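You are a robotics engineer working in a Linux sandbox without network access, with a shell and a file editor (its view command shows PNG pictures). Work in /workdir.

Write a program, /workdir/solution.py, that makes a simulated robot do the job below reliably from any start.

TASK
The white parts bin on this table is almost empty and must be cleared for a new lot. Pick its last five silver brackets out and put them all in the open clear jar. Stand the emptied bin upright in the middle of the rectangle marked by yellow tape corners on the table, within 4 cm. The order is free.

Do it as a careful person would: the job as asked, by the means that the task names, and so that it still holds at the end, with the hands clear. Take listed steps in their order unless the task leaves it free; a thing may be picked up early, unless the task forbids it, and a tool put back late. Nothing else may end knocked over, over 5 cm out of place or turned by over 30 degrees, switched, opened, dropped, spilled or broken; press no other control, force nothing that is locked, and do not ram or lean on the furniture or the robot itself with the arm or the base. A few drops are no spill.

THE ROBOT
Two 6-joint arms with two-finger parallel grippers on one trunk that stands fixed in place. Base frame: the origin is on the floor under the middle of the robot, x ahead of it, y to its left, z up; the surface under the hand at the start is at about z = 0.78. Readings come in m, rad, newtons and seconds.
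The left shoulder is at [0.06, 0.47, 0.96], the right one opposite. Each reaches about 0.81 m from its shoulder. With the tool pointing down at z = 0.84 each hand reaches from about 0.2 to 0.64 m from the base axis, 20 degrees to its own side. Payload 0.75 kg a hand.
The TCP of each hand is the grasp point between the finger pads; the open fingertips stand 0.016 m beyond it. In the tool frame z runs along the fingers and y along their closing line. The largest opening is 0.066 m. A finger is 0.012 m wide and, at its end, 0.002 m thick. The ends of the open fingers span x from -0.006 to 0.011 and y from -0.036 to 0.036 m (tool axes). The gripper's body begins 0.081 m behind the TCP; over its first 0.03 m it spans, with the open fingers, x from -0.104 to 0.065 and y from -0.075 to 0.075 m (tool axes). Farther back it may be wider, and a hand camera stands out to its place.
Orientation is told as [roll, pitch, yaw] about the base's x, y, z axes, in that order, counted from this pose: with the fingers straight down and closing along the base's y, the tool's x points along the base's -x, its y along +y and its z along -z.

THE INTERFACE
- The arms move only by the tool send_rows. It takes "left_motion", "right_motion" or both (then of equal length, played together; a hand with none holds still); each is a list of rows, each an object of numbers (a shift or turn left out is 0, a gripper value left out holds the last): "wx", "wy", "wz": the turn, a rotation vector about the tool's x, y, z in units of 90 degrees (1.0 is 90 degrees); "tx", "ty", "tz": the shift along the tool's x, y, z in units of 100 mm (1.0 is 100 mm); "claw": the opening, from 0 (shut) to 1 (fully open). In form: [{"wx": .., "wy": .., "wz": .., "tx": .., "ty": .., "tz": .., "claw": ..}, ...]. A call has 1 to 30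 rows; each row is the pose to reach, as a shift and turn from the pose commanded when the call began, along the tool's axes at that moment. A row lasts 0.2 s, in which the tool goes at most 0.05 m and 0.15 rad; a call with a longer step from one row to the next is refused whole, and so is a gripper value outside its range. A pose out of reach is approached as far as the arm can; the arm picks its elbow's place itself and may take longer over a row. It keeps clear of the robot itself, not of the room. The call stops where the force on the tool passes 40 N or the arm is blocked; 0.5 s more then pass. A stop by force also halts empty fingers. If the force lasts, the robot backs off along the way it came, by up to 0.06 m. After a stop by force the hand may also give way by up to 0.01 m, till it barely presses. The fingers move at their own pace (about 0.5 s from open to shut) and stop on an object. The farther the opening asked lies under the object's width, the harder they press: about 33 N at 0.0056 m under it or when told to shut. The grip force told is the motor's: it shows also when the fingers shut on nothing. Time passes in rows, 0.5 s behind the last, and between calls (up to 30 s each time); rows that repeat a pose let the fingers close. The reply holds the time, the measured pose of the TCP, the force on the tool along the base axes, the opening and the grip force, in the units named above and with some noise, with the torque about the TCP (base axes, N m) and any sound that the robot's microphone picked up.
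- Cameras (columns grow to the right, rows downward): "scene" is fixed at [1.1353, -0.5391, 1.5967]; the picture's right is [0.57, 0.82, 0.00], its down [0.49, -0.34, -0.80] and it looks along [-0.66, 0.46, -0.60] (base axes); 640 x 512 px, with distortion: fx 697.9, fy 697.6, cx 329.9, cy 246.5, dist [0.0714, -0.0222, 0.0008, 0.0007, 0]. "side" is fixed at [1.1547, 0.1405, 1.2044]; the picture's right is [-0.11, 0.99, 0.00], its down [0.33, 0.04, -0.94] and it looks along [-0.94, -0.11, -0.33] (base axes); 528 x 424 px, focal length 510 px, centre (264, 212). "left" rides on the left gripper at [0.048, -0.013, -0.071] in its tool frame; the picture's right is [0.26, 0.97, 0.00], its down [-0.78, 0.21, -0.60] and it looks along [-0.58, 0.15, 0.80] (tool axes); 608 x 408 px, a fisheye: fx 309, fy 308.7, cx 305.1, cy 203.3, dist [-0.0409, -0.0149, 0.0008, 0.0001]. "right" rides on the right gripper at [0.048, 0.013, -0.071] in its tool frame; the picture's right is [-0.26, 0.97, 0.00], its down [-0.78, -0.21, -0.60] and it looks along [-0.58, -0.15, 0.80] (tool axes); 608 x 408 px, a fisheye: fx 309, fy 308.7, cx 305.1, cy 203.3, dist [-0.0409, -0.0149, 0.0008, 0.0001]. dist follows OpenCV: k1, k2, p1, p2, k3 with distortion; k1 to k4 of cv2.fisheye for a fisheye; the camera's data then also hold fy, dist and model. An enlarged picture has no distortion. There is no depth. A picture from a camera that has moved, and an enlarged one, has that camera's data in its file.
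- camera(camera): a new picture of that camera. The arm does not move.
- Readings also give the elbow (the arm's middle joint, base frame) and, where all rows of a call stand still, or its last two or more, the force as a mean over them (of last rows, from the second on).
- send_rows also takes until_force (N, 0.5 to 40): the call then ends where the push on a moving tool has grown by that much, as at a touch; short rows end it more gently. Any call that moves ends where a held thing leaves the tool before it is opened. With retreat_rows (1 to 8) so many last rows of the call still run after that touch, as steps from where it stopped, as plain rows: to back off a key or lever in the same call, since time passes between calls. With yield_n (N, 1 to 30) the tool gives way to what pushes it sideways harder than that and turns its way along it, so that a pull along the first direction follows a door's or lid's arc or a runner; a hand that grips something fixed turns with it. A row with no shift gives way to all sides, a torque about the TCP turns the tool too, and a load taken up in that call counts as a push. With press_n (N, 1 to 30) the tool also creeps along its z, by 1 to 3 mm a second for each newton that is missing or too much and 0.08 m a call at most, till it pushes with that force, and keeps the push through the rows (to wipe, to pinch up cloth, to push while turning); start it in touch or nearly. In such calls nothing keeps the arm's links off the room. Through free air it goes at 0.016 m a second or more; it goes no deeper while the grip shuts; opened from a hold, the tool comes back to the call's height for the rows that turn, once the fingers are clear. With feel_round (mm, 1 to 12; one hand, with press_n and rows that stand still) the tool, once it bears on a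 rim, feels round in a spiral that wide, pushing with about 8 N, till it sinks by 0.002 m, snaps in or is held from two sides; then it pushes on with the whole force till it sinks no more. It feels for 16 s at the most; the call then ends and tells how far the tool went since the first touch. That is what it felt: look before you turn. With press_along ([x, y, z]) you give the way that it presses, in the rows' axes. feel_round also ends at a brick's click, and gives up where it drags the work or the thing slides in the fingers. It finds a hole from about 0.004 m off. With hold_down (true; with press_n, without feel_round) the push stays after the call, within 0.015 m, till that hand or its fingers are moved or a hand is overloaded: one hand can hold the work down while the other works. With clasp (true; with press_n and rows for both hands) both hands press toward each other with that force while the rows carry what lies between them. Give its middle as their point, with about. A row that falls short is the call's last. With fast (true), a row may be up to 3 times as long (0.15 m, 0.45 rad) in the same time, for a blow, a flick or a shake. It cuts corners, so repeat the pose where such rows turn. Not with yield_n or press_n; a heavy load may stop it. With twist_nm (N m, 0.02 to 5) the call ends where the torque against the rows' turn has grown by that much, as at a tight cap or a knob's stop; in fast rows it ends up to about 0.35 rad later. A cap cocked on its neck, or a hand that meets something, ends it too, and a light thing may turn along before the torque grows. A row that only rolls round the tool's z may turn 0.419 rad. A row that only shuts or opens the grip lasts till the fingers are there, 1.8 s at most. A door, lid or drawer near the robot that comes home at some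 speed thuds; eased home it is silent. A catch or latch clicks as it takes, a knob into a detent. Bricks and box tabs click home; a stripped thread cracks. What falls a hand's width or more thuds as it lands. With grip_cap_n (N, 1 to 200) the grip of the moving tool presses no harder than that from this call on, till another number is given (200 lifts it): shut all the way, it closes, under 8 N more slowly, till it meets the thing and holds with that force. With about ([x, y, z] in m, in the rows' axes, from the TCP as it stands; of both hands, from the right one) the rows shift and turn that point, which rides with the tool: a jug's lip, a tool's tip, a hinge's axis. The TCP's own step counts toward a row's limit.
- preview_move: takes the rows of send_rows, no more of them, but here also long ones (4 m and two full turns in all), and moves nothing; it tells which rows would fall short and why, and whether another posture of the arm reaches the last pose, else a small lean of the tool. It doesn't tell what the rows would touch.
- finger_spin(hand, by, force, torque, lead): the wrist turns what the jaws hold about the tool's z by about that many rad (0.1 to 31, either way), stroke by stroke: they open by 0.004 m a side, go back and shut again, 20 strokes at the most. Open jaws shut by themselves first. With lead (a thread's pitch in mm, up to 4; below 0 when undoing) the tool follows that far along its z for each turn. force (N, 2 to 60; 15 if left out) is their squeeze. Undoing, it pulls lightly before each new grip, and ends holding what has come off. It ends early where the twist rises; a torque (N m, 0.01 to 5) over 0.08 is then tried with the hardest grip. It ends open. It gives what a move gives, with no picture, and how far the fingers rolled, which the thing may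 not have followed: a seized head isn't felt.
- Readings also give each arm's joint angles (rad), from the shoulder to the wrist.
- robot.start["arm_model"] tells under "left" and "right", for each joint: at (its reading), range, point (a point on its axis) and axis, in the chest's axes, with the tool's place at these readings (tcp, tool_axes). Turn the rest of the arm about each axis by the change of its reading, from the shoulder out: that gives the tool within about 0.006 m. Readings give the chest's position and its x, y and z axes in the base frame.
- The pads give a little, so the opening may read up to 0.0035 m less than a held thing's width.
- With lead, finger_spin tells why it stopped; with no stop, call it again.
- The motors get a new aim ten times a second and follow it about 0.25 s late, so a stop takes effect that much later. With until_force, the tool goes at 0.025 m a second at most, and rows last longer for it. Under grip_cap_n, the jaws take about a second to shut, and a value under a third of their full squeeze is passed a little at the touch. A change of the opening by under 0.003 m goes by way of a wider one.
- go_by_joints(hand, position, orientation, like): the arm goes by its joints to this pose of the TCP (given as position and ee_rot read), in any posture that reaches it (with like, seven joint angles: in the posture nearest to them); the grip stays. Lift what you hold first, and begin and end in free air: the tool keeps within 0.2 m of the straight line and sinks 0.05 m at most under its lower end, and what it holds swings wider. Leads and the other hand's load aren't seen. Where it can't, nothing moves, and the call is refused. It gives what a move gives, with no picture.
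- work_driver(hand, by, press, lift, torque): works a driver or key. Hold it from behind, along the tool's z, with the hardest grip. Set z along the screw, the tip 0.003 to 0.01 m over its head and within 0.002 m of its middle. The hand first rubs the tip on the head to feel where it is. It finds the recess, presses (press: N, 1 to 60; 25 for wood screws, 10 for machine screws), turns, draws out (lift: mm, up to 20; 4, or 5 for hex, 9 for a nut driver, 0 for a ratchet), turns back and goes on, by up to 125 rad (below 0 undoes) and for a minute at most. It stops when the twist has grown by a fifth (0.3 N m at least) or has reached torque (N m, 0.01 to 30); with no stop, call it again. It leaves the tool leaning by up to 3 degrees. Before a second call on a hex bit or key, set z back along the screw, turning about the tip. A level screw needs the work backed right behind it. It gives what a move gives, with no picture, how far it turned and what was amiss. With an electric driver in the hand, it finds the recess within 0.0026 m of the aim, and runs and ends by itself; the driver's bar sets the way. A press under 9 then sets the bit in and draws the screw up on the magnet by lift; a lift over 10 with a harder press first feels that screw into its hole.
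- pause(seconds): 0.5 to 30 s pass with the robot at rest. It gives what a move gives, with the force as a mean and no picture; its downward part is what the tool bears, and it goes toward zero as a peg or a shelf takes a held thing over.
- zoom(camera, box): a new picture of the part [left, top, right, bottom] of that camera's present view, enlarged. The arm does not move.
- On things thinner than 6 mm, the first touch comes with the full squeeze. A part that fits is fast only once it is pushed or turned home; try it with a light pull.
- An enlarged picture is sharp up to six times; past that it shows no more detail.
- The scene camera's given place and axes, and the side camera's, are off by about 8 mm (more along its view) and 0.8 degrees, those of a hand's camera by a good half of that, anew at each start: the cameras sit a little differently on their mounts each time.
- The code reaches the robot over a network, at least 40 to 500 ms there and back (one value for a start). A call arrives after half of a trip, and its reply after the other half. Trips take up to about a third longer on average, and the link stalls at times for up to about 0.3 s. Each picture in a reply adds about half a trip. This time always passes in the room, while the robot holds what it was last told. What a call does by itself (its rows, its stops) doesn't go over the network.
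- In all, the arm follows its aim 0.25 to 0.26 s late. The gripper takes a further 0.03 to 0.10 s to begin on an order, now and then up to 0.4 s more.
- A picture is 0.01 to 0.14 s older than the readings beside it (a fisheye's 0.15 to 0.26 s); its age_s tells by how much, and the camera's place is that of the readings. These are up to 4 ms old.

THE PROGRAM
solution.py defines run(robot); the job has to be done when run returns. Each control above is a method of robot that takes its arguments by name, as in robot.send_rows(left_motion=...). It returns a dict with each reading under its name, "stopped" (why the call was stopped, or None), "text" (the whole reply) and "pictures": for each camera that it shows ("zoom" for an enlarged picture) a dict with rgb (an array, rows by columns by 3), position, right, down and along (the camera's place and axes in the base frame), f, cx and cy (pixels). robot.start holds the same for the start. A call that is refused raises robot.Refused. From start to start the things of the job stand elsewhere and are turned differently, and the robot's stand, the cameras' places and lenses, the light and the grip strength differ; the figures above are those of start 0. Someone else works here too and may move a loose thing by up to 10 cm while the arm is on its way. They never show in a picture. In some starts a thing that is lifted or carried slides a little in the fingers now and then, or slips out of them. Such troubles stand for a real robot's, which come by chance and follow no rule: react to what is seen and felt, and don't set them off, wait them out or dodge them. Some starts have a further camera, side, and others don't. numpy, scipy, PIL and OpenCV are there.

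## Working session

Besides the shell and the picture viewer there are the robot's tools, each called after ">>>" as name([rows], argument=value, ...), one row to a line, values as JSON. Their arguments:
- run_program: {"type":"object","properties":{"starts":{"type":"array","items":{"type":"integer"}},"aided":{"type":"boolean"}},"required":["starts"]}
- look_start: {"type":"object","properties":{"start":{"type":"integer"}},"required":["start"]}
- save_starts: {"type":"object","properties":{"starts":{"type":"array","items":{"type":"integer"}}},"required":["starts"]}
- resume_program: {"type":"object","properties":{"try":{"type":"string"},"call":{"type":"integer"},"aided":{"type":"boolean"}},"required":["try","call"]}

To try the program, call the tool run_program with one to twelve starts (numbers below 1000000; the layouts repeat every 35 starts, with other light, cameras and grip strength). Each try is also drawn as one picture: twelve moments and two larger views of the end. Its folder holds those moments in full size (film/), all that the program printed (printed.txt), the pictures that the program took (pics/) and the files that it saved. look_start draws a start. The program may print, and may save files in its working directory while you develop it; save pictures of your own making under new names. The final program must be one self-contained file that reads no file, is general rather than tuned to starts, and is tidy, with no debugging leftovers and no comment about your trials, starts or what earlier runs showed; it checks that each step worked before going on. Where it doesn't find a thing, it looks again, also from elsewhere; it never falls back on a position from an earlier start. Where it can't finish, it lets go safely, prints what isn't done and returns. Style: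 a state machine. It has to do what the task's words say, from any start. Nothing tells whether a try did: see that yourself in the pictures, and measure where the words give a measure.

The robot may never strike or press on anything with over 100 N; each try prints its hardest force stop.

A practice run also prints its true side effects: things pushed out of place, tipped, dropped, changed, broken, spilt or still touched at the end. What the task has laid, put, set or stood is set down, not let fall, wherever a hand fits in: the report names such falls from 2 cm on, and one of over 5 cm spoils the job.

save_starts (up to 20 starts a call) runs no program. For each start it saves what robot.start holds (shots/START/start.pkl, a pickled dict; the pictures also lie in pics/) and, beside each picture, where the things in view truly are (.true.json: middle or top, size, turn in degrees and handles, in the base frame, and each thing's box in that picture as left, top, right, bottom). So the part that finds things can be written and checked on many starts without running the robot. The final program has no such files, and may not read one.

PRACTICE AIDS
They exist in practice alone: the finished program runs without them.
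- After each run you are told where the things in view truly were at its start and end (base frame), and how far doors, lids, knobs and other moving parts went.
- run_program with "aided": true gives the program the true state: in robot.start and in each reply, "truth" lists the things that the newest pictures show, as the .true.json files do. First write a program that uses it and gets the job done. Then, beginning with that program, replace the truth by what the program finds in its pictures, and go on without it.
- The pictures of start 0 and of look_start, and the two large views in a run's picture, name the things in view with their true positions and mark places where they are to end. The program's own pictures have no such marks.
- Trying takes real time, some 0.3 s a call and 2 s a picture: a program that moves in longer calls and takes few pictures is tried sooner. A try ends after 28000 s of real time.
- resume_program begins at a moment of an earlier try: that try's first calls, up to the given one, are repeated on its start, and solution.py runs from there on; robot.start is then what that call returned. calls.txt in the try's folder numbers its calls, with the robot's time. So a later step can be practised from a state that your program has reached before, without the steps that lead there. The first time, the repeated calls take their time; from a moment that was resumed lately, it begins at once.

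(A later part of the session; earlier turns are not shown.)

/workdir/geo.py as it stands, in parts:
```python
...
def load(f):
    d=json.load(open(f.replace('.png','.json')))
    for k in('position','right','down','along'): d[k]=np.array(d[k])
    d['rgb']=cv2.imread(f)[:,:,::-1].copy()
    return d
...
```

View /workdir/v/a.png

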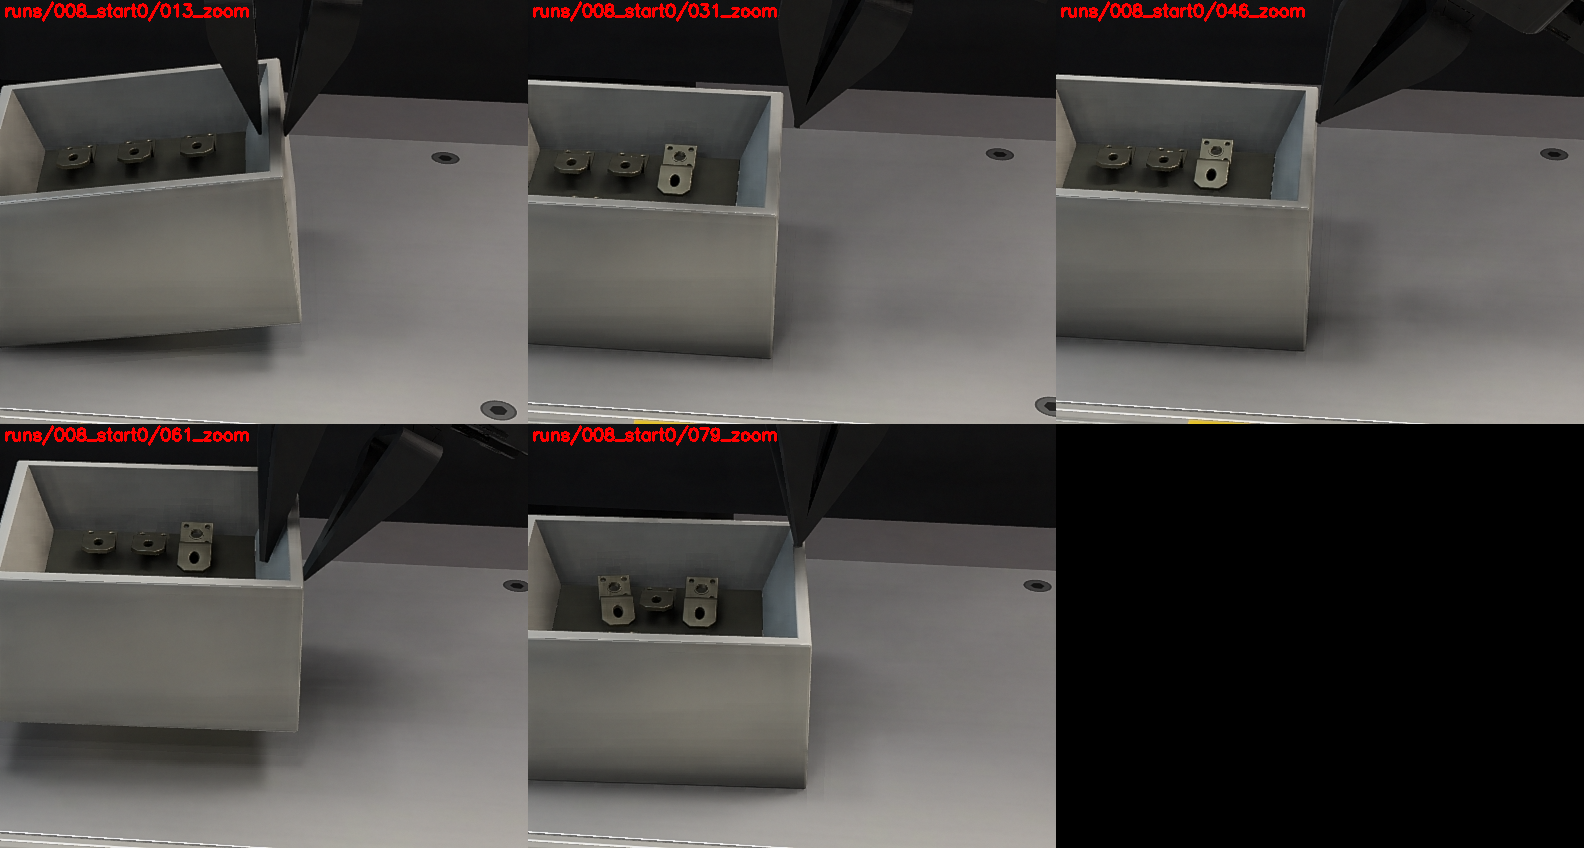

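```bash
cd /workdir && ls -la . src runs && cat src/core.py
```

```text
.:
total 108
drwxr-xr-x  8 agent agent  4096 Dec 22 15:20 .
drwxr-xr-x 22 root  root   4096 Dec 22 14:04 ..
-rw-r--r--  1 agent agent  1315 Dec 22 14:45 fitfinger.py
-rw-r--r--  1 agent agent  3466 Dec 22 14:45 fitfinger2.py
-rw-r--r--  1 agent agent  2813 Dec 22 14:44 fitshape.py
-rw-r--r--  1 agent agent   954 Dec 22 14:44 geo.py
-rw-r--r--  1 agent agent  1350 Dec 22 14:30 lib0.py
-rw-r--r--  1 agent agent   771 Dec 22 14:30 mont.py
-rw-r--r--  1 agent agent  6013 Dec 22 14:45 mounts.pkl
drwxr-xr-x  2 agent agent  4096 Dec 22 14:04 pics
-rw-r--r--  1 agent agent  1623 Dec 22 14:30 probe1.py
-rw-r--r--  1 agent agent  1397 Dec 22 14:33 probe2.py
-rw-r--r--  1 agent agent  1116 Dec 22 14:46 probe3.py
-rw-r--r--  1 agent agent  1999 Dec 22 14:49 probe4.py
-rw-r--r--  1 agent agent  2562 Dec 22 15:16 probe5.py
-rw-r--r--  1 agent agent  1880 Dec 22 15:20 probe6.py
drwxr-xr-x 10 agent agent  4096 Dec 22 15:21 runs
drwxr-xr-x 37 agent agent  4096 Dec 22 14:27 shots
-rw-r--r--  1 agent agent 12672 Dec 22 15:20 solution.py
drwxr-xr-x  2 agent agent  4096 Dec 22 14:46 src
drwxr-xr-x  3 agent agent  4096 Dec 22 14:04 start0
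-rw-r--r--  1 agent agent  1063 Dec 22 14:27 tab.py
drwxr-xr-x  2 agent agent  4096 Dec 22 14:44 v

runs:
total 40
drwxr-xr-x 10 agent agent 4096 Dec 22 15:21 .
drwxr-xr-x  8 agent agent 4096 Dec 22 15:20 ..
drwxr-xr-x  4 agent agent 4096 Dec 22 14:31 003_start1
drwxr-xr-x  4 agent agent 4096 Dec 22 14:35 004_start0
drwxr-xr-x  4 agent agent 4096 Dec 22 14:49 005_start0
drwxr-xr-x  4 agent agent 4096 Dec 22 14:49 005_start1
drwxr-xr-x  4 agent agent 4096 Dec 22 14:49 005_start32
drwxr-xr-x  4 agent agent 4096 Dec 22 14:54 006_start0
drwxr-xr-x  4 agent agent 4096 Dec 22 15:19 007_start3
drwxr-xr-x  4 agent agent 4096 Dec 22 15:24 008_start0

src:
total 20
drwxr-xr-x 2 agent agent 4096 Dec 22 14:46 .
drwxr-xr-x 8 agent agent 4096 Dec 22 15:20 ..
-rw-r--r-- 1 agent agent 3919 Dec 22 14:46 arm0.py
-rw-r--r-- 1 agent agent 6873 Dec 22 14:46 core.py
import cv2
import numpy as np
from scipy.ndimage import map_coordinates
from scipy.spatial.transform import Rotation

TABLE_Z = 0.78
BIN_HALF = np.array([0.060, 0.0635])
BIN_MOUTH_HALF = np.array([0.0545, 0.0582])
BIN_FLOOR_HALF = np.array([0.0417, 0.0455])
BIN_HEIGHT, BIN_FLOOR = 0.066, 0.040
RING_RADIUS, RING_Z, JAR_TOP = 0.0305, 0.069, 0.083
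FULL_OPENING = 0.066
TIP = np.array([0.0028, 0.0, 0.016])
TOOL_DOWN = np.diag([-1.0, 1.0, -1.0])
UP = np.array([0.0, 0.0, 1.0])


def turn(vector):
    return Rotation.from_rotvec(vector).as_matrix()


def turn_between(a, b):
    return Rotation.from_matrix(b @ a.T).as_rotvec()


def unit(v):
    return v / (np.linalg.norm(v, axis=-1, keepdims=True) + 1e-12)


def sample(image, pixels, outside=np.nan):
    return map_coordinates(image, [pixels[..., 1], pixels[..., 0]], order=1, cval=outside)


class Pose:
    def __init__(self, position, axes=np.eye(3)):
        self.p, self.R = np.array(position, float), np.array(axes, float)

    def __call__(self, points):
        return np.asarray(points) @ self.R.T + self.p

    def __matmul__(self, other):
        return Pose(self(other.p), self.R @ other.R)

    def inverse(self):
        return Pose(-self.R.T @ self.p, self.R.T)

    def nudged(self, step):
        return Pose(self.p + step[:3], turn(step[3:]) @ self.R)

    @property
    def yaw(self):
        return np.arctan2(self.R[1, 0] - self.R[0, 1], self.R[0, 0] + self.R[1, 1])


class View:
    def __init__(self, picture):
        self.lens, self.rgb = picture, picture["rgb"].astype(np.float32)
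        axes = np.array([picture["right"], picture["down"], picture["along"]]).T
        self.pose = Pose(picture["position"], Rotation.from_matrix(axes).as_matrix())
        self.grey = self.rgb.mean(2)
        self.clear = np.ones(self.grey.shape, np.float32)

    def project(self, points):
        local = (np.asarray(points) - self.pose.p) @ self.pose.R
        x, y, z = local[..., 0], local[..., 1], local[..., 2]
        lens = self.lens
        if lens.get("model") == "fisheye":
            r = np.hypot(x, y) + 1e-12
            angle = np.minimum(np.arctan2(r, z), 1.5)
            scale = angle * np.polyval([*lens["dist"][::-1], 1], angle ** 2) / r
            a, b = x * scale, y * scale
        else:
            a, b = x / np.maximum(z, 1e-3), y / np.maximum(z, 1e-3)
            if "dist" in lens:
                k1, k2, p1, p2, k3 = lens["dist"]
                r2 = np.minimum(a * a + b * b, 1.5)
                scale = np.polyval([k3, k2, k1, 1], r2)
                a, b = (a * scale + 2 * p1 * a * b + p2 * (r2 + 2 * a * a),
                        b * scale + p1 * (r2 + 2 * b * b) + 2 * p2 * a * b)
        return np.stack([lens["cx"] + lens["f"] * a, lens["cy"] + lens.get("fy", lens["f"]) * b], -1)

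    def shows(self, points):
        return sample(self.clear, self.project(points), 0.0) > 0.99


class Outline:
    def __init__(self, *parts):
        self.points, self.along, self.across = (np.vstack(column) for column in zip(*parts))


def line(start, end, across, count):
    start, end = np.array(start, float), np.array(end, float)
    return np.linspace(start, end, count), np.tile(unit(end - start), (count, 1)), np.tile(across, (count, 1))


def rectangle(half, z, count):
    a, b = half
    k = 0.92
    return ([line((s * a, -k * b, z), (s * a, k * b, z), (s, 0, 0), count) for s in (-1, 1)]
            + [line((-k * a, s * b, z), (k * a, s * b, z), (0, s, 0), count) for s in (-1, 1)])


def edge_normals(view, outline, pose):
    pixels = view.project(pose(outline.points))
    along = view.project(pose(outline.points + 1e-4 * outline.along)) - pixels
    across = view.project(pose(outline.points + 1e-4 * outline.across)) - pixels
    normals = unit(along[:, ::-1] * [-1, 1])
    return pixels, normals * np.sign((normals * across).sum(1))[:, None]


def fit_outline(view, image, outline, guess, spread, visible, reaches=(12, 8, 5, 3, 2), least=0.03):
    pose, spread = guess, np.array(spread, float)
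    for reach in reaches:
        pixels, normals = edge_normals(view, outline, pose)
        offsets = np.arange(-reach - 1, reach + 1.01, 0.25)
        probes = pixels[:, None] + offsets[:, None] * normals[:, None]
        profile = sample(image, probes)
        rise = np.nan_to_num(profile[:, 8:] - profile[:, :-8])
        rise *= sample(view.clear, probes[:, 4:-4], 0.0) > 0.99
        offsets = offsets[4:-4]
        best = (rise * (1 - 0.5 * (offsets / reach) ** 2)).argmax(1)
        near = np.abs(offsets - offsets[best][:, None]) <= 1.25
        peak = (rise * near).max(1)
        mass = np.maximum(rise * near - 0.7 * peak[:, None], 0) + 1e-9
        targets = pixels + ((mass * offsets).sum(1) / mass.sum(1))[:, None] * normals
        seen = visible(pose) & view.shows(pose(outline.points))
        weights = seen * (peak > least) * np.clip(peak / (3 * least), 0, 1)

        def misses(at):
            return ((view.project(at(outline.points)) - targets) * normals).sum(1)

        for _ in range(4):
            miss = misses(pose)
            slope = np.array([misses(pose.nudged(1e-5 * e)) - miss for e in np.eye(6)]).T / 1e-5
            w = weights / (1 + (miss / (0.25 * reach)) ** 2)
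            drift = np.r_[pose.p - guess.p, turn_between(guess.R, pose.R)]
            pose = pose.nudged(-np.linalg.solve(slope.T @ (w[:, None] * slope) + np.diag(spread ** -2),
                                                slope.T @ (w * miss) + drift / spread ** 2))
    return pose, (weights > 0) & (np.abs(misses(pose)) < 1.2), seen


def finger_outline(opening):
    parts = []
    for s in (-1, 1):
        y = opening / 2
        parts += [line((-0.0006, s * y, 0.016), (0.0061, s * y, 0.016), (0, -s, 1), 6),
                  line((0.0081, s * (y + 0.003), 0.014), (0.0143, s * (y + 0.0152), -0.016), (1, -0.3 * s, 0.3), 12),
                  line((-0.0028, s * (y + 0.0002), 0.014), (-0.018, s * (y + 0.0043), -0.029), (-0.3, -s, 0), 12)]
    return Outline(*parts)


def finger_hull(side, opening):
    sections = [(0.016, -0.0021, 0.0076, 0.0, 0.0022), (-0.026, -0.017, 0.0165, 0.003, 0.0195),
                (-0.040, -0.022, 0.032, 0.004, 0.022), (-0.060, -0.022, 0.032, 0.004, 0.022)]
    return np.array([(x, side * (opening / 2 + y), z)
                     for z, x0, x1, y0, y1 in sections for x in (x0, x1) for y in (y0, y1)])


BIN_OUTLINE = Outline(*rectangle(BIN_FLOOR_HALF, BIN_FLOOR, 20), *rectangle(BIN_MOUTH_HALF, BIN_HEIGHT, 20))


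def shading(view):
    return np.log(cv2.GaussianBlur(view.grey, (0, 0), 0.8) + 25)


def bin_edges_in_sight(view, pose):
    eye, points = pose.inverse()(view.pose.p), BIN_OUTLINE.points
    at_rim = points + (eye - points) * ((BIN_HEIGHT - points[:, 2]) / (eye[2] - points[:, 2]))[:, None]
    return (points[:, 2] > BIN_FLOOR) | (np.abs(at_rim[:, :2]) < BIN_MOUTH_HALF - 0.0025).all(1)
```

```bash
cd /workdir && cat src/arm0.py && cat probe4.py && cat probe6.py && cat geo.py mont.py
```

```text
class Arm:
    def __init__(s,robot,name):
        s.robot,s.name=robot,name; s.last=robot.start
        v=View(robot.start['pictures'][name]); s.mount=s.tool.inverse()@v.pose; s.nominal=s.mount; s.cmd=s.tool
    @property
    def tool(s): return Pose(s.last[s.name+'_position'],Rotation.from_euler('xyz',s.last[s.name+'_ee_rot']).as_matrix()@TOOL_DOWN)
    @property
    def width(s): return s.last[s.name+'_grip_width']
    def move(s,p,R=None,claw=None,step=0.03,hold=1,**kw):
        R=s.cmd.R if R is None else R
        d=s.cmd.R.T@(np.array(p)-s.cmd.p); w=Rotation.from_matrix(s.cmd.R.T@R).as_rotvec()
        n=int(max(1,np.ceil(np.linalg.norm(d)/step),np.ceil(np.linalg.norm(w)/0.12)))
        rows=[]
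        for i in list(range(1,n+1))+[n]*hold:
            a=i/n
            row=dict(zip(['tx','ty','tz'],map(float,d*a*10)));row.update(zip(['wx','wy','wz'],map(float,w*a/(np.pi/2))))
            if claw is not None: row['claw']=claw
            rows.append(row)
        s.last=s.robot.send_rows(**{s.name+'_motion':rows},**kw)
        s.cmd=Pose(p,R)
        extra=[l for l in s.last['text'].split('\n') if not l.startswith(('left_','right_','chest','time','left joints','right joints'))]
        print('  ',s.name,'cmd',s.cmd.p.round(4),'err mm',((s.tool.p-s.cmd.p)*1000).round(1),'deg',np.degrees(turn_between(s.cmd.R,s.tool.R)).round(1),s.last[s.name+'_wrist_force'],s.width,s.last[s.name+'_grip_force'],s.last['stopped'],extra)
    def raw(s):
        v=View(s.robot.camera(camera=s.name)['pictures'][s.name]); return v
    def calibrate(s,v):
        tool=v.pose@s.nominal.inverse(); o=finger_outline(s.width); im=shading(v)
        u,n=edge_normals(v,o,tool); sh=np.mgrid[-13:14:1.5,-13:14:1.5,-16:17:2].reshape(3,-1).T*1e-3
        U=v.project(tool(o.points[None]+sh[:,None])); b=cv2.GaussianBlur(im,(0,0),2)
        sc=np.clip(np.nan_to_num(sample(b,U+4*n)-sample(b,U-4*n)),-1,0.7).mean(1)
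        g=tool@Pose(sh[sc.argmax()])
        pose,good,seen=fit_outline(v,im,o,g,[.004]*3+[.006]*3,lambda p:True,(6,4,3,2))
        s.mount=pose.inverse()@v.pose
        print('calib',s.name,good.mean(),((s.mount.p-s.nominal.p)*1000).round(1),np.degrees(turn_between(s.nominal.R,s.mount.R)).round(2))
    def look(s):
        v=s.raw(); v.tool=v.pose@s.nominal.inverse(); v.dt=v.tool.p-s.tool.p; v.pose=v.tool@s.mount; mask_fingers(v,s.width); return v
def mask_fingers(v,w):
    hidden=np.zeros(v.grey.shape,np.uint8)
    for side in(-1,1):
        h=finger_hull(side,w).reshape(-1,4,3)
        for a,b in zip(h[:-1],h[1:]):
            pts=np.linspace(a,b,7)
            for c,d in zip(pts[:-1],pts[1:]):
                cv2.fillConvexPoly(hidden,cv2.convexHull(v.project(v.tool(np.r_[c,d])).round().astype(np.int32)),1)
    if v.lens.get('model')=='fisheye':
        y,x=np.indices(hidden.shape); hidden[np.hypot(x-v.lens['cx'],y-v.lens['cy'])>305]=1
    v.clear=1-cv2.dilate(hidden,np.ones((7,7),np.uint8)).astype(np.float32)
def search_bin(v,guess):
    im=cv2.GaussianBlur(shading(v),(0,0),2); o=BIN_OUTLINE
    u,n=edge_normals(v,o,guess); sh=np.mgrid[-30:31:2.,-30:31:2.,-12:13:6.].reshape(3,-1).T*1e-3
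    U=v.project(guess(o.points)[None]+sh[:,None]); ok=(sample(v.clear,U+4*n,0)>.99)&(sample(v.clear,U-4*n,0)>.99)&bin_edges_in_sight(v,guess)
    sc=(np.clip(np.nan_to_num(sample(im,U+4*n)-sample(im,U-4*n)),-.3,.4)*ok).mean(1)
    g=Pose(guess.p+sh[sc.argmax()],guess.R)
    return fit_outline(v,shading(v),o,g,[.01]*3+[.07]*3,lambda p:bin_edges_in_sight(v,p))
def draw(v,o,pose,good,seen,name):
    im=v.rgb[:,:,::-1].copy(); im[v.clear<.5]+=(40,0,0); im=cv2.resize(im.clip(0,255).astype('uint8'),None,fx=2,fy=2)
    for u,g,s in zip(v.project(pose(o.points)),good,seen):
        if s: cv2.circle(im,tuple((u*2+.5).round().astype(int)),2,(0,255,0) if g else (0,0,255),-1)
    cv2.imwrite(name,im)
def lean(pitch,roll=0,yaw=0): return turn([roll,0,0])@turn([0,-pitch,0])@turn([0,0,yaw])@TOOL_DOWN
def goto(A,tip,R,claw=None,tol=0.001,n=4,step=0.03):
    p=np.array(tip)-R@TIP
    A.move(p+(A.cmd.p-A.tool.p)*0,R,claw=claw,hold=1,step=step)
    for i in range(n):
        e=np.array(tip)-A.tool(TIP)
        if np.linalg.norm(e)<tol: break
        A.move(A.cmd.p+e,R,hold=0)
def descend(A,tip,R):
    for i in range(8):
        e=np.array(tip)-A.tool(TIP)
        if abs(e[2])<0.0008: break
        A.move(A.cmd.p+e*[1,1,0.8 if e[2]<-0.003 else 1],R,hold=0,step=0.01)
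def run(robot):
    np.set_printoptions(suppress=True,linewidth=200)
    T={t['name']:t for t in robot.start['truth']}
    b=np.array(T['white parts bin']['centre']); b[2]=0.78; j=np.array(T['sample jar']['centre'])
    L=Arm(robot,'left');Rr=Arm(robot,'right')
    Rr.move([0.3,-0.3,1.05],TOOL_DOWN)
    L.move([0.33,0.22,0.95],TOOL_DOWN); L.calibrate(L.raw())
    R=lean(0.15); L.move(b+[0,0,0.15],R,claw=0.38,hold=2)
    v=L.look(); pose,good,seen=search_bin(v,Pose(b)); tip=v.tool(TIP); off=tip-(pose.inverse()(tip)+b); C=pose.R; print(off)
    for (dx,dy),zr in zip([(-.022,-.027),(-.022,0),(-.022,.027),(.022,-.018),(.022,.018)],[0.843,0.853,0.865,0.885,0.843]):
        t=b+[dx,dy,0.0415]+off; print('PICK')
        goto(L,t+[0,0,0.035],C@R,claw=0.38,n=0)
        descend(L,t+[0,0,0.014],C@R); descend(L,t,C@R)
        L.move(L.cmd.p,claw=0,hold=2); L.raw()
        L.move(L.cmd.p+[0,0,0.085],step=0.02); L.raw()
        Rj=C@turn([-0.2,0,0])@lean(0.15)
        t=np.array([j[0],j[1],zr])+off; print('JAR')
        goto(L,[t[0],t[1],0.895],Rj,n=1); L.raw()
        descend(L,t,Rj); L.raw()
        sc=View(robot.start['pictures']['side']); u=sc.project(j+[0,0,0.02])
        robot.zoom(camera='side',box=[int(u[0]-55),int(u[1]-44),int(u[0]+55),int(u[1]+44)])
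        L.move(L.cmd.p,claw=0.3,hold=2)
        L.move(L.cmd.p+[0,0,0.92-zr],step=0.02); r=robot.camera(camera='left')
        print([(t['name'],t['centre'],t['yaw'],t['tilt']) for t in r['truth'] if t['name'] in('steel bracket','sample jar','white parts bin')])
def goto(A,tip,R,claw=None,step=0.03):
    A.move(np.array(tip)-R@TIP,R,claw=claw,hold=1,step=step)
def descend(A,tip,R,n=3):
    for i in range(n):
        e=np.array(tip)-A.tool(TIP)
        if abs(e[2])<0.0015: break
        A.move(A.cmd.p+e*[1,1,0.8 if e[2]<-0.006 else 1],R,hold=0,step=0.01)
def show(robot,A,P,pic=True):
    sc=View(robot.start['pictures']['side']); u=np.clip(sc.project(P),[70,56],[458,368])
    r=robot.zoom(camera='side',box=[int(u[0]-70),int(u[1]-56),int(u[0]+70),int(u[1]+56)]) if pic else A.last
    B=[t for t in r['truth'] if t['name']=='white parts bin'][0]
    print('BIN',B['centre'],B['yaw'],B['tilt'],B['foot_top_z'],'tip',A.tool(TIP).round(4),'w',A.width,'t',A.last['time'])
    return Pose(B['centre'][:2]+[0.78],turn([0,0,np.radians(B['yaw']+90)]))
def run(robot):
    np.set_printoptions(suppress=True,linewidth=200)
    L=Arm(robot,'left');Rr=Arm(robot,'right')
    Rr.move([0.3,-0.3,1.05],TOOL_DOWN)
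    for pitch,roll,dz,yc,cap in [(0,0.0,0.043,0.055,200),(0,0.23,0.040,0.054,200),(0,0.5,0.037,0.0545,200),(0.6,0.5,0.037,0.0545,200),(0.6,0.23,0.040,0.054,15)]:
        print('=== ',pitch,roll,dz,cap)
        B=show(robot,L,None or [0.42,0.1,0.85],False); R=B.R@lean(pitch,-roll); g=B([0,yc,dz]); a=B.R@turn([-roll,0,0])@UP
        goto(L,g+a*0.06,R,claw=0.45); descend(L,g,R); L.move(L.cmd.p,claw=0,hold=2,grip_cap_n=cap); show(robot,L,g,False)
        L.last=robot.pause(seconds=2); show(robot,L,g,False)
        for i in range(3):
            L.move(L.cmd.p+[0,0,0.02],step=0.01,hold=0); show(robot,L,g,i==2)
            if L.last['stopped']: L.cmd=L.tool; break
        else:
            L.last=robot.pause(seconds=3); show(robot,L,g,False)
            L.move(L.cmd.p+[0,0,-0.06],step=0.01,hold=0); show(robot,L,g,False)
            if L.last['stopped']: L.cmd=L.tool
        L.move(L.cmd.p,claw=0.45,hold=2); L.move(L.cmd.p+a*0.08)
import numpy as np, cv2, json
from scipy.spatial.transform import Rotation as Rot
def load(f):
    d=json.load(open(f.replace('.png','.json')))
    for k in('position','right','down','along'): d[k]=np.array(d[k])
    d['rgb']=cv2.imread(f)[:,:,::-1].copy()
    return d
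def camR(p):
    R=np.array([p['right'],p['down'],p['along']]).T
    u,_,v=np.linalg.svd(R); return u@v
def projc(p,X):
    x,y,z=X[...,0],X[...,1],X[...,2]
    m=p.get('model')
    if m=='fisheye':
        r=np.hypot(x,y)+1e-12; t=np.arctan2(r,z); k=p['dist']; t2=t*t
        s=t*(1+t2*(k[0]+t2*(k[1]+t2*(k[2]+t2*k[3]))))/r; a,b=x*s,y*s
    else:
        a,b=x/z,y/z
        if m=='radial':
            k1,k2,p1,p2,k3=p['dist']; r2=a*a+b*b; s=1+r2*(k1+r2*(k2+r2*k3))
            a,b=a*s+2*p1*a*b+p2*(r2+2*a*a), b*s+p1*(r2+2*b*b)+2*p2*a*b
    return np.stack([p['cx']+p['f']*a,p['cy']+p.get('fy',p['f'])*b],-1)
def proj(p,P): return projc(p,(np.array(P,float)-p['position'])@camR(p))
import sys,cv2,numpy as np
def mont(ims,cols,labels=None,size=None):
    if size is None: size=(ims[0].shape[1],ims[0].shape[0])
    ims=[cv2.resize(i,size,interpolation=cv2.INTER_AREA if i.shape[1]>size[0] else cv2.INTER_CUBIC) for i in ims]
    if labels:
        for i,l in zip(ims,labels): cv2.putText(i,str(l),(4,16),0,0.55,(0,0,255),2)
    while len(ims)%cols: ims.append(np.zeros_like(ims[0]))
    return np.vstack([np.hstack(ims[i:i+cols]) for i in range(0,len(ims),cols)])
if __name__=='__main__':
    out=sys.argv[1]; cols=int(sys.argv[2]); w=int(sys.argv[3]); fs=sys.argv[4:]
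    ims=[cv2.imread(f) for f in fs]
    h=int(ims[0].shape[0]*w/ims[0].shape[1])
    cv2.imwrite(out,mont(ims,cols,[f.replace('/pics','').replace('.png','')[-24:] for f in fs],(w,h)))
```

View /workdir/start0/pics/000_scene.png

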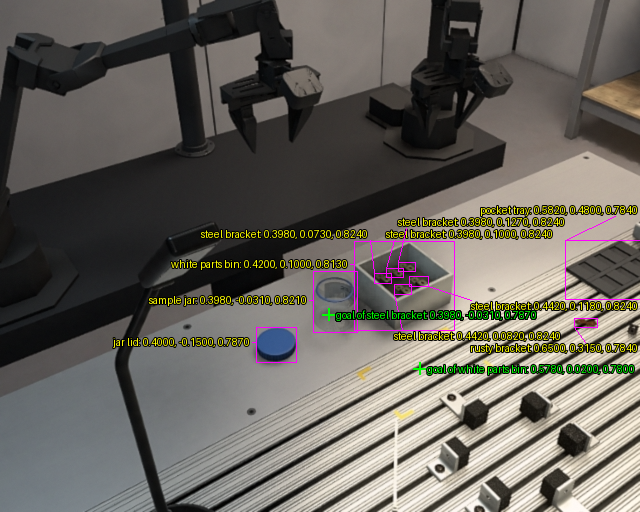

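```bash
cd /workdir && cat runs/008_start0/printed.txt | cut -c1-260 | head -90; ls runs/008_start0/pics; cat shots/0/pics/000_scene.true.json | python3 -c "
import json,sys
for t in json.load(sys.stdin): print(t)" | cut -c1-400
```

```text
   right cmd [ 0.3  -0.3   1.05] err mm [ 1.7  0.2 -2.6] deg [ 0.1  0.7 -0. ] [10.4, 9.1, 5.8] 0.0658 0.1 None []
===  0 0.0 0.043 200
BIN [0.42, 0.1, 0.813] -90.0 0 [0.78, 0.846] tip [0.3394 0.2415 1.0334] w 0.066 t 0.0
   left cmd [0.4228 0.155  0.899 ] err mm [-2.5  2.2  0.8] deg [0.4 0.3 0.1] [-12.9, 11.4, -0.1] 0.0299 0.1 None []
   left cmd [0.4254 0.1527 0.8503] err mm [ 1.8 -1.4  5.9] deg [-0.1 -0.3  0.1] [3.2, -3.0, 5.2] 0.0299 0.1 None []
   left cmd [0.4209 0.1564 0.8366] err mm [ 2.5 -1.9  6.3] deg [-0.1 -0.3  0.1] [3.4, -2.0, 5.3] 0.0299 0.1 None []
   left cmd [0.4202 0.157  0.8327] err mm [ 3.  -2.2  5.3] deg [-0.1 -0.4  0.1] [2.8, -2.8, 4.7] 0.0299 0.1 None []
   left cmd [0.4202 0.157  0.8327] err mm [ 3.2 -1.9  5.1] deg [-0.1 -0.4  0.1] [4.0, -1.3, 7.3] 0.0157 32.5 None []
BIN [0.42, 0.099, 0.813] -90.0 0 [0.78, 0.846] tip [0.4207 0.1551 0.8218] w 0.0157 t 9.9
BIN [0.42, 0.099, 0.813] -90.0 0 [0.78, 0.846] tip [0.4207 0.1551 0.8218] w 0.0157 t 12.5
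   left cmd [0.4202 0.157  0.8527] err mm [ -1.8   2.  -13.3] deg [1.2 1.1 0.4] [-3.5, 4.4, -9.1] 0.0153 32.9 None []
BIN [0.416, 0.103, 0.814] -89.0 0 [0.78, 0.847] tip [0.4153 0.1593 0.8235] w 0.0153 t 13.8
   left cmd [0.4202 0.157  0.8727] err mm [ -4.1   2.9 -21.3] deg [1.6 1.8 0.3] [-0.8, -1.7, -12.8] 0.0147 32.8 None []
BIN [0.413, 0.105, 0.819] -89.0 6 [0.78, 0.858] tip [0.4128 0.1603 0.8355] w 0.0147 t 15.1
   left cmd [0.4202 0.157  0.8927] err mm [ -4.1   3.5 -22.4] deg [ 1.8  1.9 -0. ] [-0.9, 1.3, -13.2] 0.0091 33.0 None []
BIN [0.412, 0.106, 0.822] -90.0 9 [0.78, 0.865] tip [0.4128 0.161  0.8544] w 0.0091 t 16.4
BIN [0.413, 0.105, 0.823] -90.0 10 [0.78, 0.866] tip [0.4133 0.1602 0.8561] w 0.0084 t 20.4
   left cmd [0.4202 0.157  0.8327] err mm [ 3.  -1.  27.8] deg [-0.4 -0.7 -0.1] [-4.5, 3.8, -1.7] 0.0 25.7 stopped in row 6 (left hand): the held thing left the tool; the commanded pose is now the measured one ['stopped in row 6 (left hand): the held thing lef
BIN [0.419, 0.09, 0.813] -91.0 0 [0.78, 0.846] tip [0.4206 0.1559 0.8445] w 0.0 t 22.2
   left cmd [0.4232 0.156  0.8605] err mm [-0.7  0.6  0.3] deg [ 0.2  0.3 -0.1] [-9.9, 8.3, -1.2] 0.0301 0.0 None []
   left cmd [0.4232 0.156  0.9405] err mm [ -2.7   1.8 -12.9] deg [ 1.3  1.6 -0.1] [-0.5, 0.5, -8.4] 0.0301 0.0 None []
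===  0 0.23 0.04 200
BIN [0.419, 0.09, 0.813] -91.0 0 [0.78, 0.846] tip [0.4174 0.1581 0.9116] w 0.0301 t 25.2
   left cmd [0.423  0.1613 0.894 ] err mm [-2.3 -0.5 -7.8] deg [ 0.8  1.2 -0.1] [14.8, -11.9, -1.0] 0.0301 0.1 None []
   left cmd [0.4255 0.1478 0.8535] err mm [1.5 1.4 7.5] deg [-0.3 -0.4  0.3] [1.1, -0.2, 4.9] 0.0301 0.0 None []
   left cmd [0.4212 0.1463 0.8332] err mm [ 2.5 -0.4  7.8] deg [-0.4 -0.5  0.3] [4.0, -0.5, 5.8] 0.0301 0.0 None []
   left cmd [0.4201 0.1481 0.8277] err mm [ 1.9 -0.9  8. ] deg [-0.5 -0.4  0.2] [3.2, -1.7, 5.7] 0.0301 0.0 None []
   left cmd [0.4201 0.1481 0.8277] err mm [ 1.6 -0.3  6.8] deg [-0.5 -0.4  0.2] [3.6, -0.7, 6.3] 0.016 33.3 None []
BIN [0.419, 0.088, 0.813] -91.0 0 [0.78, 0.846] tip [0.419  0.1441 0.8189] w 0.016 t 31.8
BIN [0.419, 0.088, 0.813] -91.0 0 [0.78, 0.846] tip [0.419  0.1441 0.8189] w 0.016 t 34.5
   left cmd [0.4201 0.1481 0.8477] err mm [ -2.9   3.1 -12.1] deg [0.8 1.2 0.5] [-0.7, 0.4, -8.7] 0.0155 32.7 None []
BIN [0.415, 0.091, 0.813] -90.0 0 [0.78, 0.846] tip [0.414  0.1478 0.82  ] w 0.0155 t 35.8
   left cmd [0.4201 0.1481 0.8677] err mm [ -5.    5.1 -20.9] deg [1.7 2.1 0.4] [-1.6, 1.3, -13.0] 0.0105 33.0 None []
BIN [0.413, 0.091, 0.813] -90.0 0 [0.78, 0.847] tip [0.4117 0.15   0.8312] w 0.0105 t 37.1
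   left cmd [0.4201 0.1481 0.8877] err mm [ -1.7   3.6 -16.3] deg [0.9 1.1 0.3] [6.7, -4.6, 3.8] 0.0001 26.1 stopped in row 3 (left hand): the held thing left the tool; the commanded pose is now the measured one ['stopped in row 3 (left hand): the held thing l
BIN [0.413, 0.078, 0.813] -90.0 0 [0.78, 0.846] tip [0.4153 0.1483 0.8558] w 0.0001 t 38.6
   left cmd [0.4184 0.1517 0.8714] err mm [-0.2  0.1 -0.4] deg [ 0.1 -0.  -0.1] [1.0, -0.9, 0.6] 0.0298 0.1 None []
   left cmd [0.4187 0.1699 0.9493] err mm [ -2.3   0.7 -16.6] deg [ 1.2  1.4 -0.4] [-1.4, 0.6, -9.0] 0.0298 0.1 None []
===  0 0.5 0.037 200
BIN [0.413, 0.078, 0.813] -90.0 0 [0.78, 0.846] tip [0.4129 0.1676 0.9171] w 0.0298 t 42.7
   left cmd [0.4158 0.1689 0.8837] err mm [-0.5 -1.3 -1.3] deg [ 0.1  0.4 -0.5] [7.9, -5.0, 3.0] 0.0298 0.0 None []
   left cmd [0.4165 0.1415 0.8426] err mm [-2.8  2.2  0.2] deg [ 0.2  0.5 -0.2] [-10.0, 8.4, 2.8] 0.0298 0.1 None []
   left cmd [0.4187 0.1379 0.8332] err mm [-1.8  2.9  0.1] deg [ 0.2  0.5 -0.1] [-10.3, 8.0, 4.0] 0.0298 0.1 None []
   left cmd [0.4178 0.1372 0.8309] err mm [-1.   1.7  2.4] deg [-0.1  0.3 -0.2] [-5.1, 4.8, 4.8] 0.0298 0.1 None []
   left cmd [0.4178 0.1372 0.8309] err mm [-1.1  1.4  1.5] deg [ 0.1  0.2 -0.3] [-7.4, 6.6, 4.7] 0.0172 32.4 None []
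BIN [0.414, 0.076, 0.813] -90.0 0 [0.78, 0.847] tip [0.4138 0.131  0.8184] w 0.0172 t 49.3
BIN [0.414, 0.076, 0.813] -90.0 0 [0.78, 0.846] tip [0.4139 0.1308 0.8184] w 0.0172 t 52.0
   left cmd [0.4178 0.1372 0.8509] err mm [ -3.6   4.6 -17.1] deg [ 1.1  1.5 -0.2] [-0.2, 0.1, -10.9] 0.0159 32.6 None []
BIN [0.412, 0.078, 0.816] -89.0 3 [0.78, 0.852] tip [0.411  0.1344 0.8197] w 0.0159 t 53.3
   left cmd [0.4178 0.1372 0.8709] err mm [ -7.6   7.3 -26.4] deg [ 2.1  2.6 -0.2] [-1.4, -0.8, -14.7] 0.011 32.8 None []
BIN [0.407, 0.078, 0.814] -89.0 1 [0.78, 0.849] tip [0.4067 0.1373 0.8303] w 0.011 t 54.6
   left cmd [0.4178 0.1372 0.8909] err mm [ -1.8   3.6 -21.1] deg [ 0.7  1.  -0.1] [5.2, -2.3, 5.3] 0.0002 25.4 stopped in row 3 (left hand): the held thing left the tool; the commanded pose is now the measured one ['stopped in row 3 (left hand): the held thin
BIN [0.409, 0.069, 0.813] -90.0 0 [0.78, 0.846] tip [0.4129 0.1333 0.8557] w 0.0002 t 55.9
   left cmd [0.416  0.1408 0.8698] err mm [ 0.   0.  -0.3] deg [0. 0. 0.] [1.6, -0.9, 0.2] 0.0301 0.1 None []
   left cmd [0.416  0.1792 0.94  ] err mm [ -3.    0.4 -14.6] deg [ 1.   1.5 -0.2] [4.6, -3.8, -7.5] 0.0301 0.0 None []
===  0.6 0.5 0.037 200
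BIN [0.409, 0.069, 0.813] -90.0 0 [0.78, 0.846] tip [0.4095 0.1724 0.9113] w 0.0301 t 60.1
   left cmd [0.4023 0.1594 0.8826] err mm [2.  4.2 0.4] deg [ 0.5  4.8 -1.6] [8.4, -6.6, -0.9] 0.0301 0.0 None ["left hand out of reach, approached as far as the arm can: row 6 (row 6: the arm can't take that pose from this posture; short by 0.008 m and 0.07 r
   left cmd [0.4016 0.1264 0.8407] err mm [-2.7  6.7  5.5] deg [ 0.3  4.2 -1.6] [-4.7, 7.9, 6.6] 0.0301 0.1 None []
   left cmd [0.4061 0.124  0.8281] err mm [-4.2  5.2  6.2] deg [ 0.2  4.2 -1.5] [-5.6, 6.3, 5.9] 0.0301 0.0 None []
   left cmd [0.4076 0.1255 0.8242] err mm [-5.3  2.7  7.4] deg [ 0.1  4.  -1.8] [-6.3, 3.4, 4.8] 0.0301 0.0 None []
   left cmd [0.4076 0.1255 0.8242] err mm [-4.8  1.7  8.1] deg [ 0.7  3.4 -3. ] [-7.8, 4.8, 6.5] 0.0192 32.9 None []
BIN [0.409, 0.07, 0.814] -90.0 0 [0.78, 0.847] tip [0.4084 0.1199 0.8189] w 0.0192 t 67.7
BIN [0.41, 0.069, 0.814] -90.0 1 [0.78, 0.848] tip [0.4086 0.1198 0.819 ] w 0.0191 t 70.3
   left cmd [0.4076 0.1255 0.8442] err mm [ -7.3   5.4 -10.6] deg [ 2.   4.6 -3.2] [3.5, -2.9, -5.0] 0.0182 33.1 None []
BIN [0.407, 0.073, 0.815] -89.0 2 [0.78, 0.85] tip [0.4056 0.1239 0.8199] w 0.0182 t 71.6
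   left cmd [0.4076 0.1255 0.8642] err mm [-10.1  10.5 -24.6] deg [ 3.3  6.6 -2.5] [3.5, 0.6, -15.6] 0.0165 33.0 None []
BIN [0.405, 0.078, 0.816] -88.0 1 [0.782, 0.85] tip [0.4024 0.1294 0.8256] w 0.0165 t 72.9
   left cmd [0.4076 0.1255 0.8842] err mm [ -8.   10.9 -24.9] deg [ 3.4  6.7 -2.4] [0.5, 1.0, -17.8] 0.0165 32.5 None []
BIN [0.407, 0.078, 0.836] -88.0 1 [0.802, 0.87] tip [0.4045 0.1299 0.8452] w 0.0165 t 74.3
BIN [0.409, 0.077, 0.838] -88.0 1 [0.804, 0.872] tip [0.4061 0.1287 0.8476] w 0.0165 t 78.3
   left cmd [0.4076 0.1255 0.8242] err mm [ 1.3  1.9 12.7] deg [-0.2  3.4 -1.4] [-1.3, 3.2, 5.2] 0.0169 33.1 None []
BIN [0.419, 0.069, 0.815] -87.0 2 [0.78, 0.851] tip [0.4147 0.1201 0.8236] w 0.0169 t 80.3
   left cmd [0.4076 0.1255 0.8242] err mm [ 1.2  1.6 12.9] deg [-0.1  3.4 -1.7] [-1.5, 0.6, 0.1] 0.0298 0.1 None []
   left cmd [0.4076 0.1638 0.8944] err mm [ 2.6  0.8 -1.5] deg [ 0.6  4.8 -2.1] [10.5, -9.5, -6.0] 0.0298 0.0 None []
===  0.6 0.23 0.04 15
BIN [0.418, 0.073, 0.813] -87.0 0 [0.78, 0.846] tip [0.4156 0.1574 0.8793] w 0.0298 t 84.4
   left cmd [0.4076 0.1436 0.8928] err mm [0.4 4.9 6.2] deg [ 0.2  4.1 -1.6] [-7.9, 12.0, -0.5] 0.0298 0.0 None []
   left cmd [0.409  0.1252 0.8415] err mm [-3.4  6.2  5.7] deg [ 0.5  4.3 -1.5] [-7.0, 9.8, 3.8] 0.0298 0.1 None []
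   left cmd [0.4128 0.1238 0.8317] err mm [-5.4  5.1  5.1] deg [ 0.5  4.3 -1.8] [-9.4, 8.3, 3.7] 0.0298 0.1 None []
   left cmd [0.4149 0.1249 0.8298] err mm [-6.7  4.2  5.2] deg [ 0.5  4.3 -1.9] [-8.9, 9.6, 5.0] 0.0298 0.1 None []
   left cmd [0.4149 0.1249 0.8298] err mm [-4.8  2.2  6.2] deg [ 0.1  3.9 -2.1] [-4.1, 3.1, 5.2] 0.018 16.5 None []
BIN [0.418, 0.074, 0.813] -88.0 0 [0.78, 0.846] tip [0.4159 0.1239 0.8212] w 0.018 t 91.6
BIN [0.418, 0.074, 0.813] -88.0 0 [0.78, 0.846] tip [0.416  0.1238 0.8212] w 0.018 t 94.3
   left cmd [0.4149 0.1249 0.8498] err mm [ -7.9   5.4 -13.3] deg [ 1.5  5.4 -2. ] [-0.5, -0.2, -11.4] 0.0178 15.6 None []
BIN [0.416, 0.077, 0.813] -87.0 0 [0.78, 0.846] tip [0.4124 0.1275 0.8214] w 0.0178 t 95.6
   left cmd [0.4149 0.1249 0.8698] err mm [ -5.7   7.6 -15.8] deg [ 2.1  6.  -1.9] [-1.9, 2.7, -12.0] 0.0098 12.7 None []
BIN [0.416, 0.075, 0.813] -87.0 0 [0.78, 0.846] tip [0.4144 0.1298 0.8389] w 0.0098 t 97.3
   left cmd [0.4149 0.1249 0.8898] err mm [ -3.3   5.8 -12.1] deg [ 1.4  5.4 -1.6] [-1.6, 0.2, 1.1] 0.0 24.1 stopped in row 3 (left hand): the held thing left the tool; the commanded pose is now the measured one ['stopped in row 3 (left hand): the held thing l
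BIN [0.416, 0.073, 0.813] -87.0 0 [0.78, 0.846] tip [0.417  0.1279 0.8627] w 0.0 t 99.0
000_left.json
000_left.png
000_right.json
000_right.png
000_scene.json
000_scene.png
000_side.json
000_side.png
013_zoom.json
013_zoom.png
031_zoom.json
031_zoom.png
046_zoom.json
046_zoom.png
061_zoom.json
061_zoom.png
079_zoom.json
079_zoom.png
time_s
things
```

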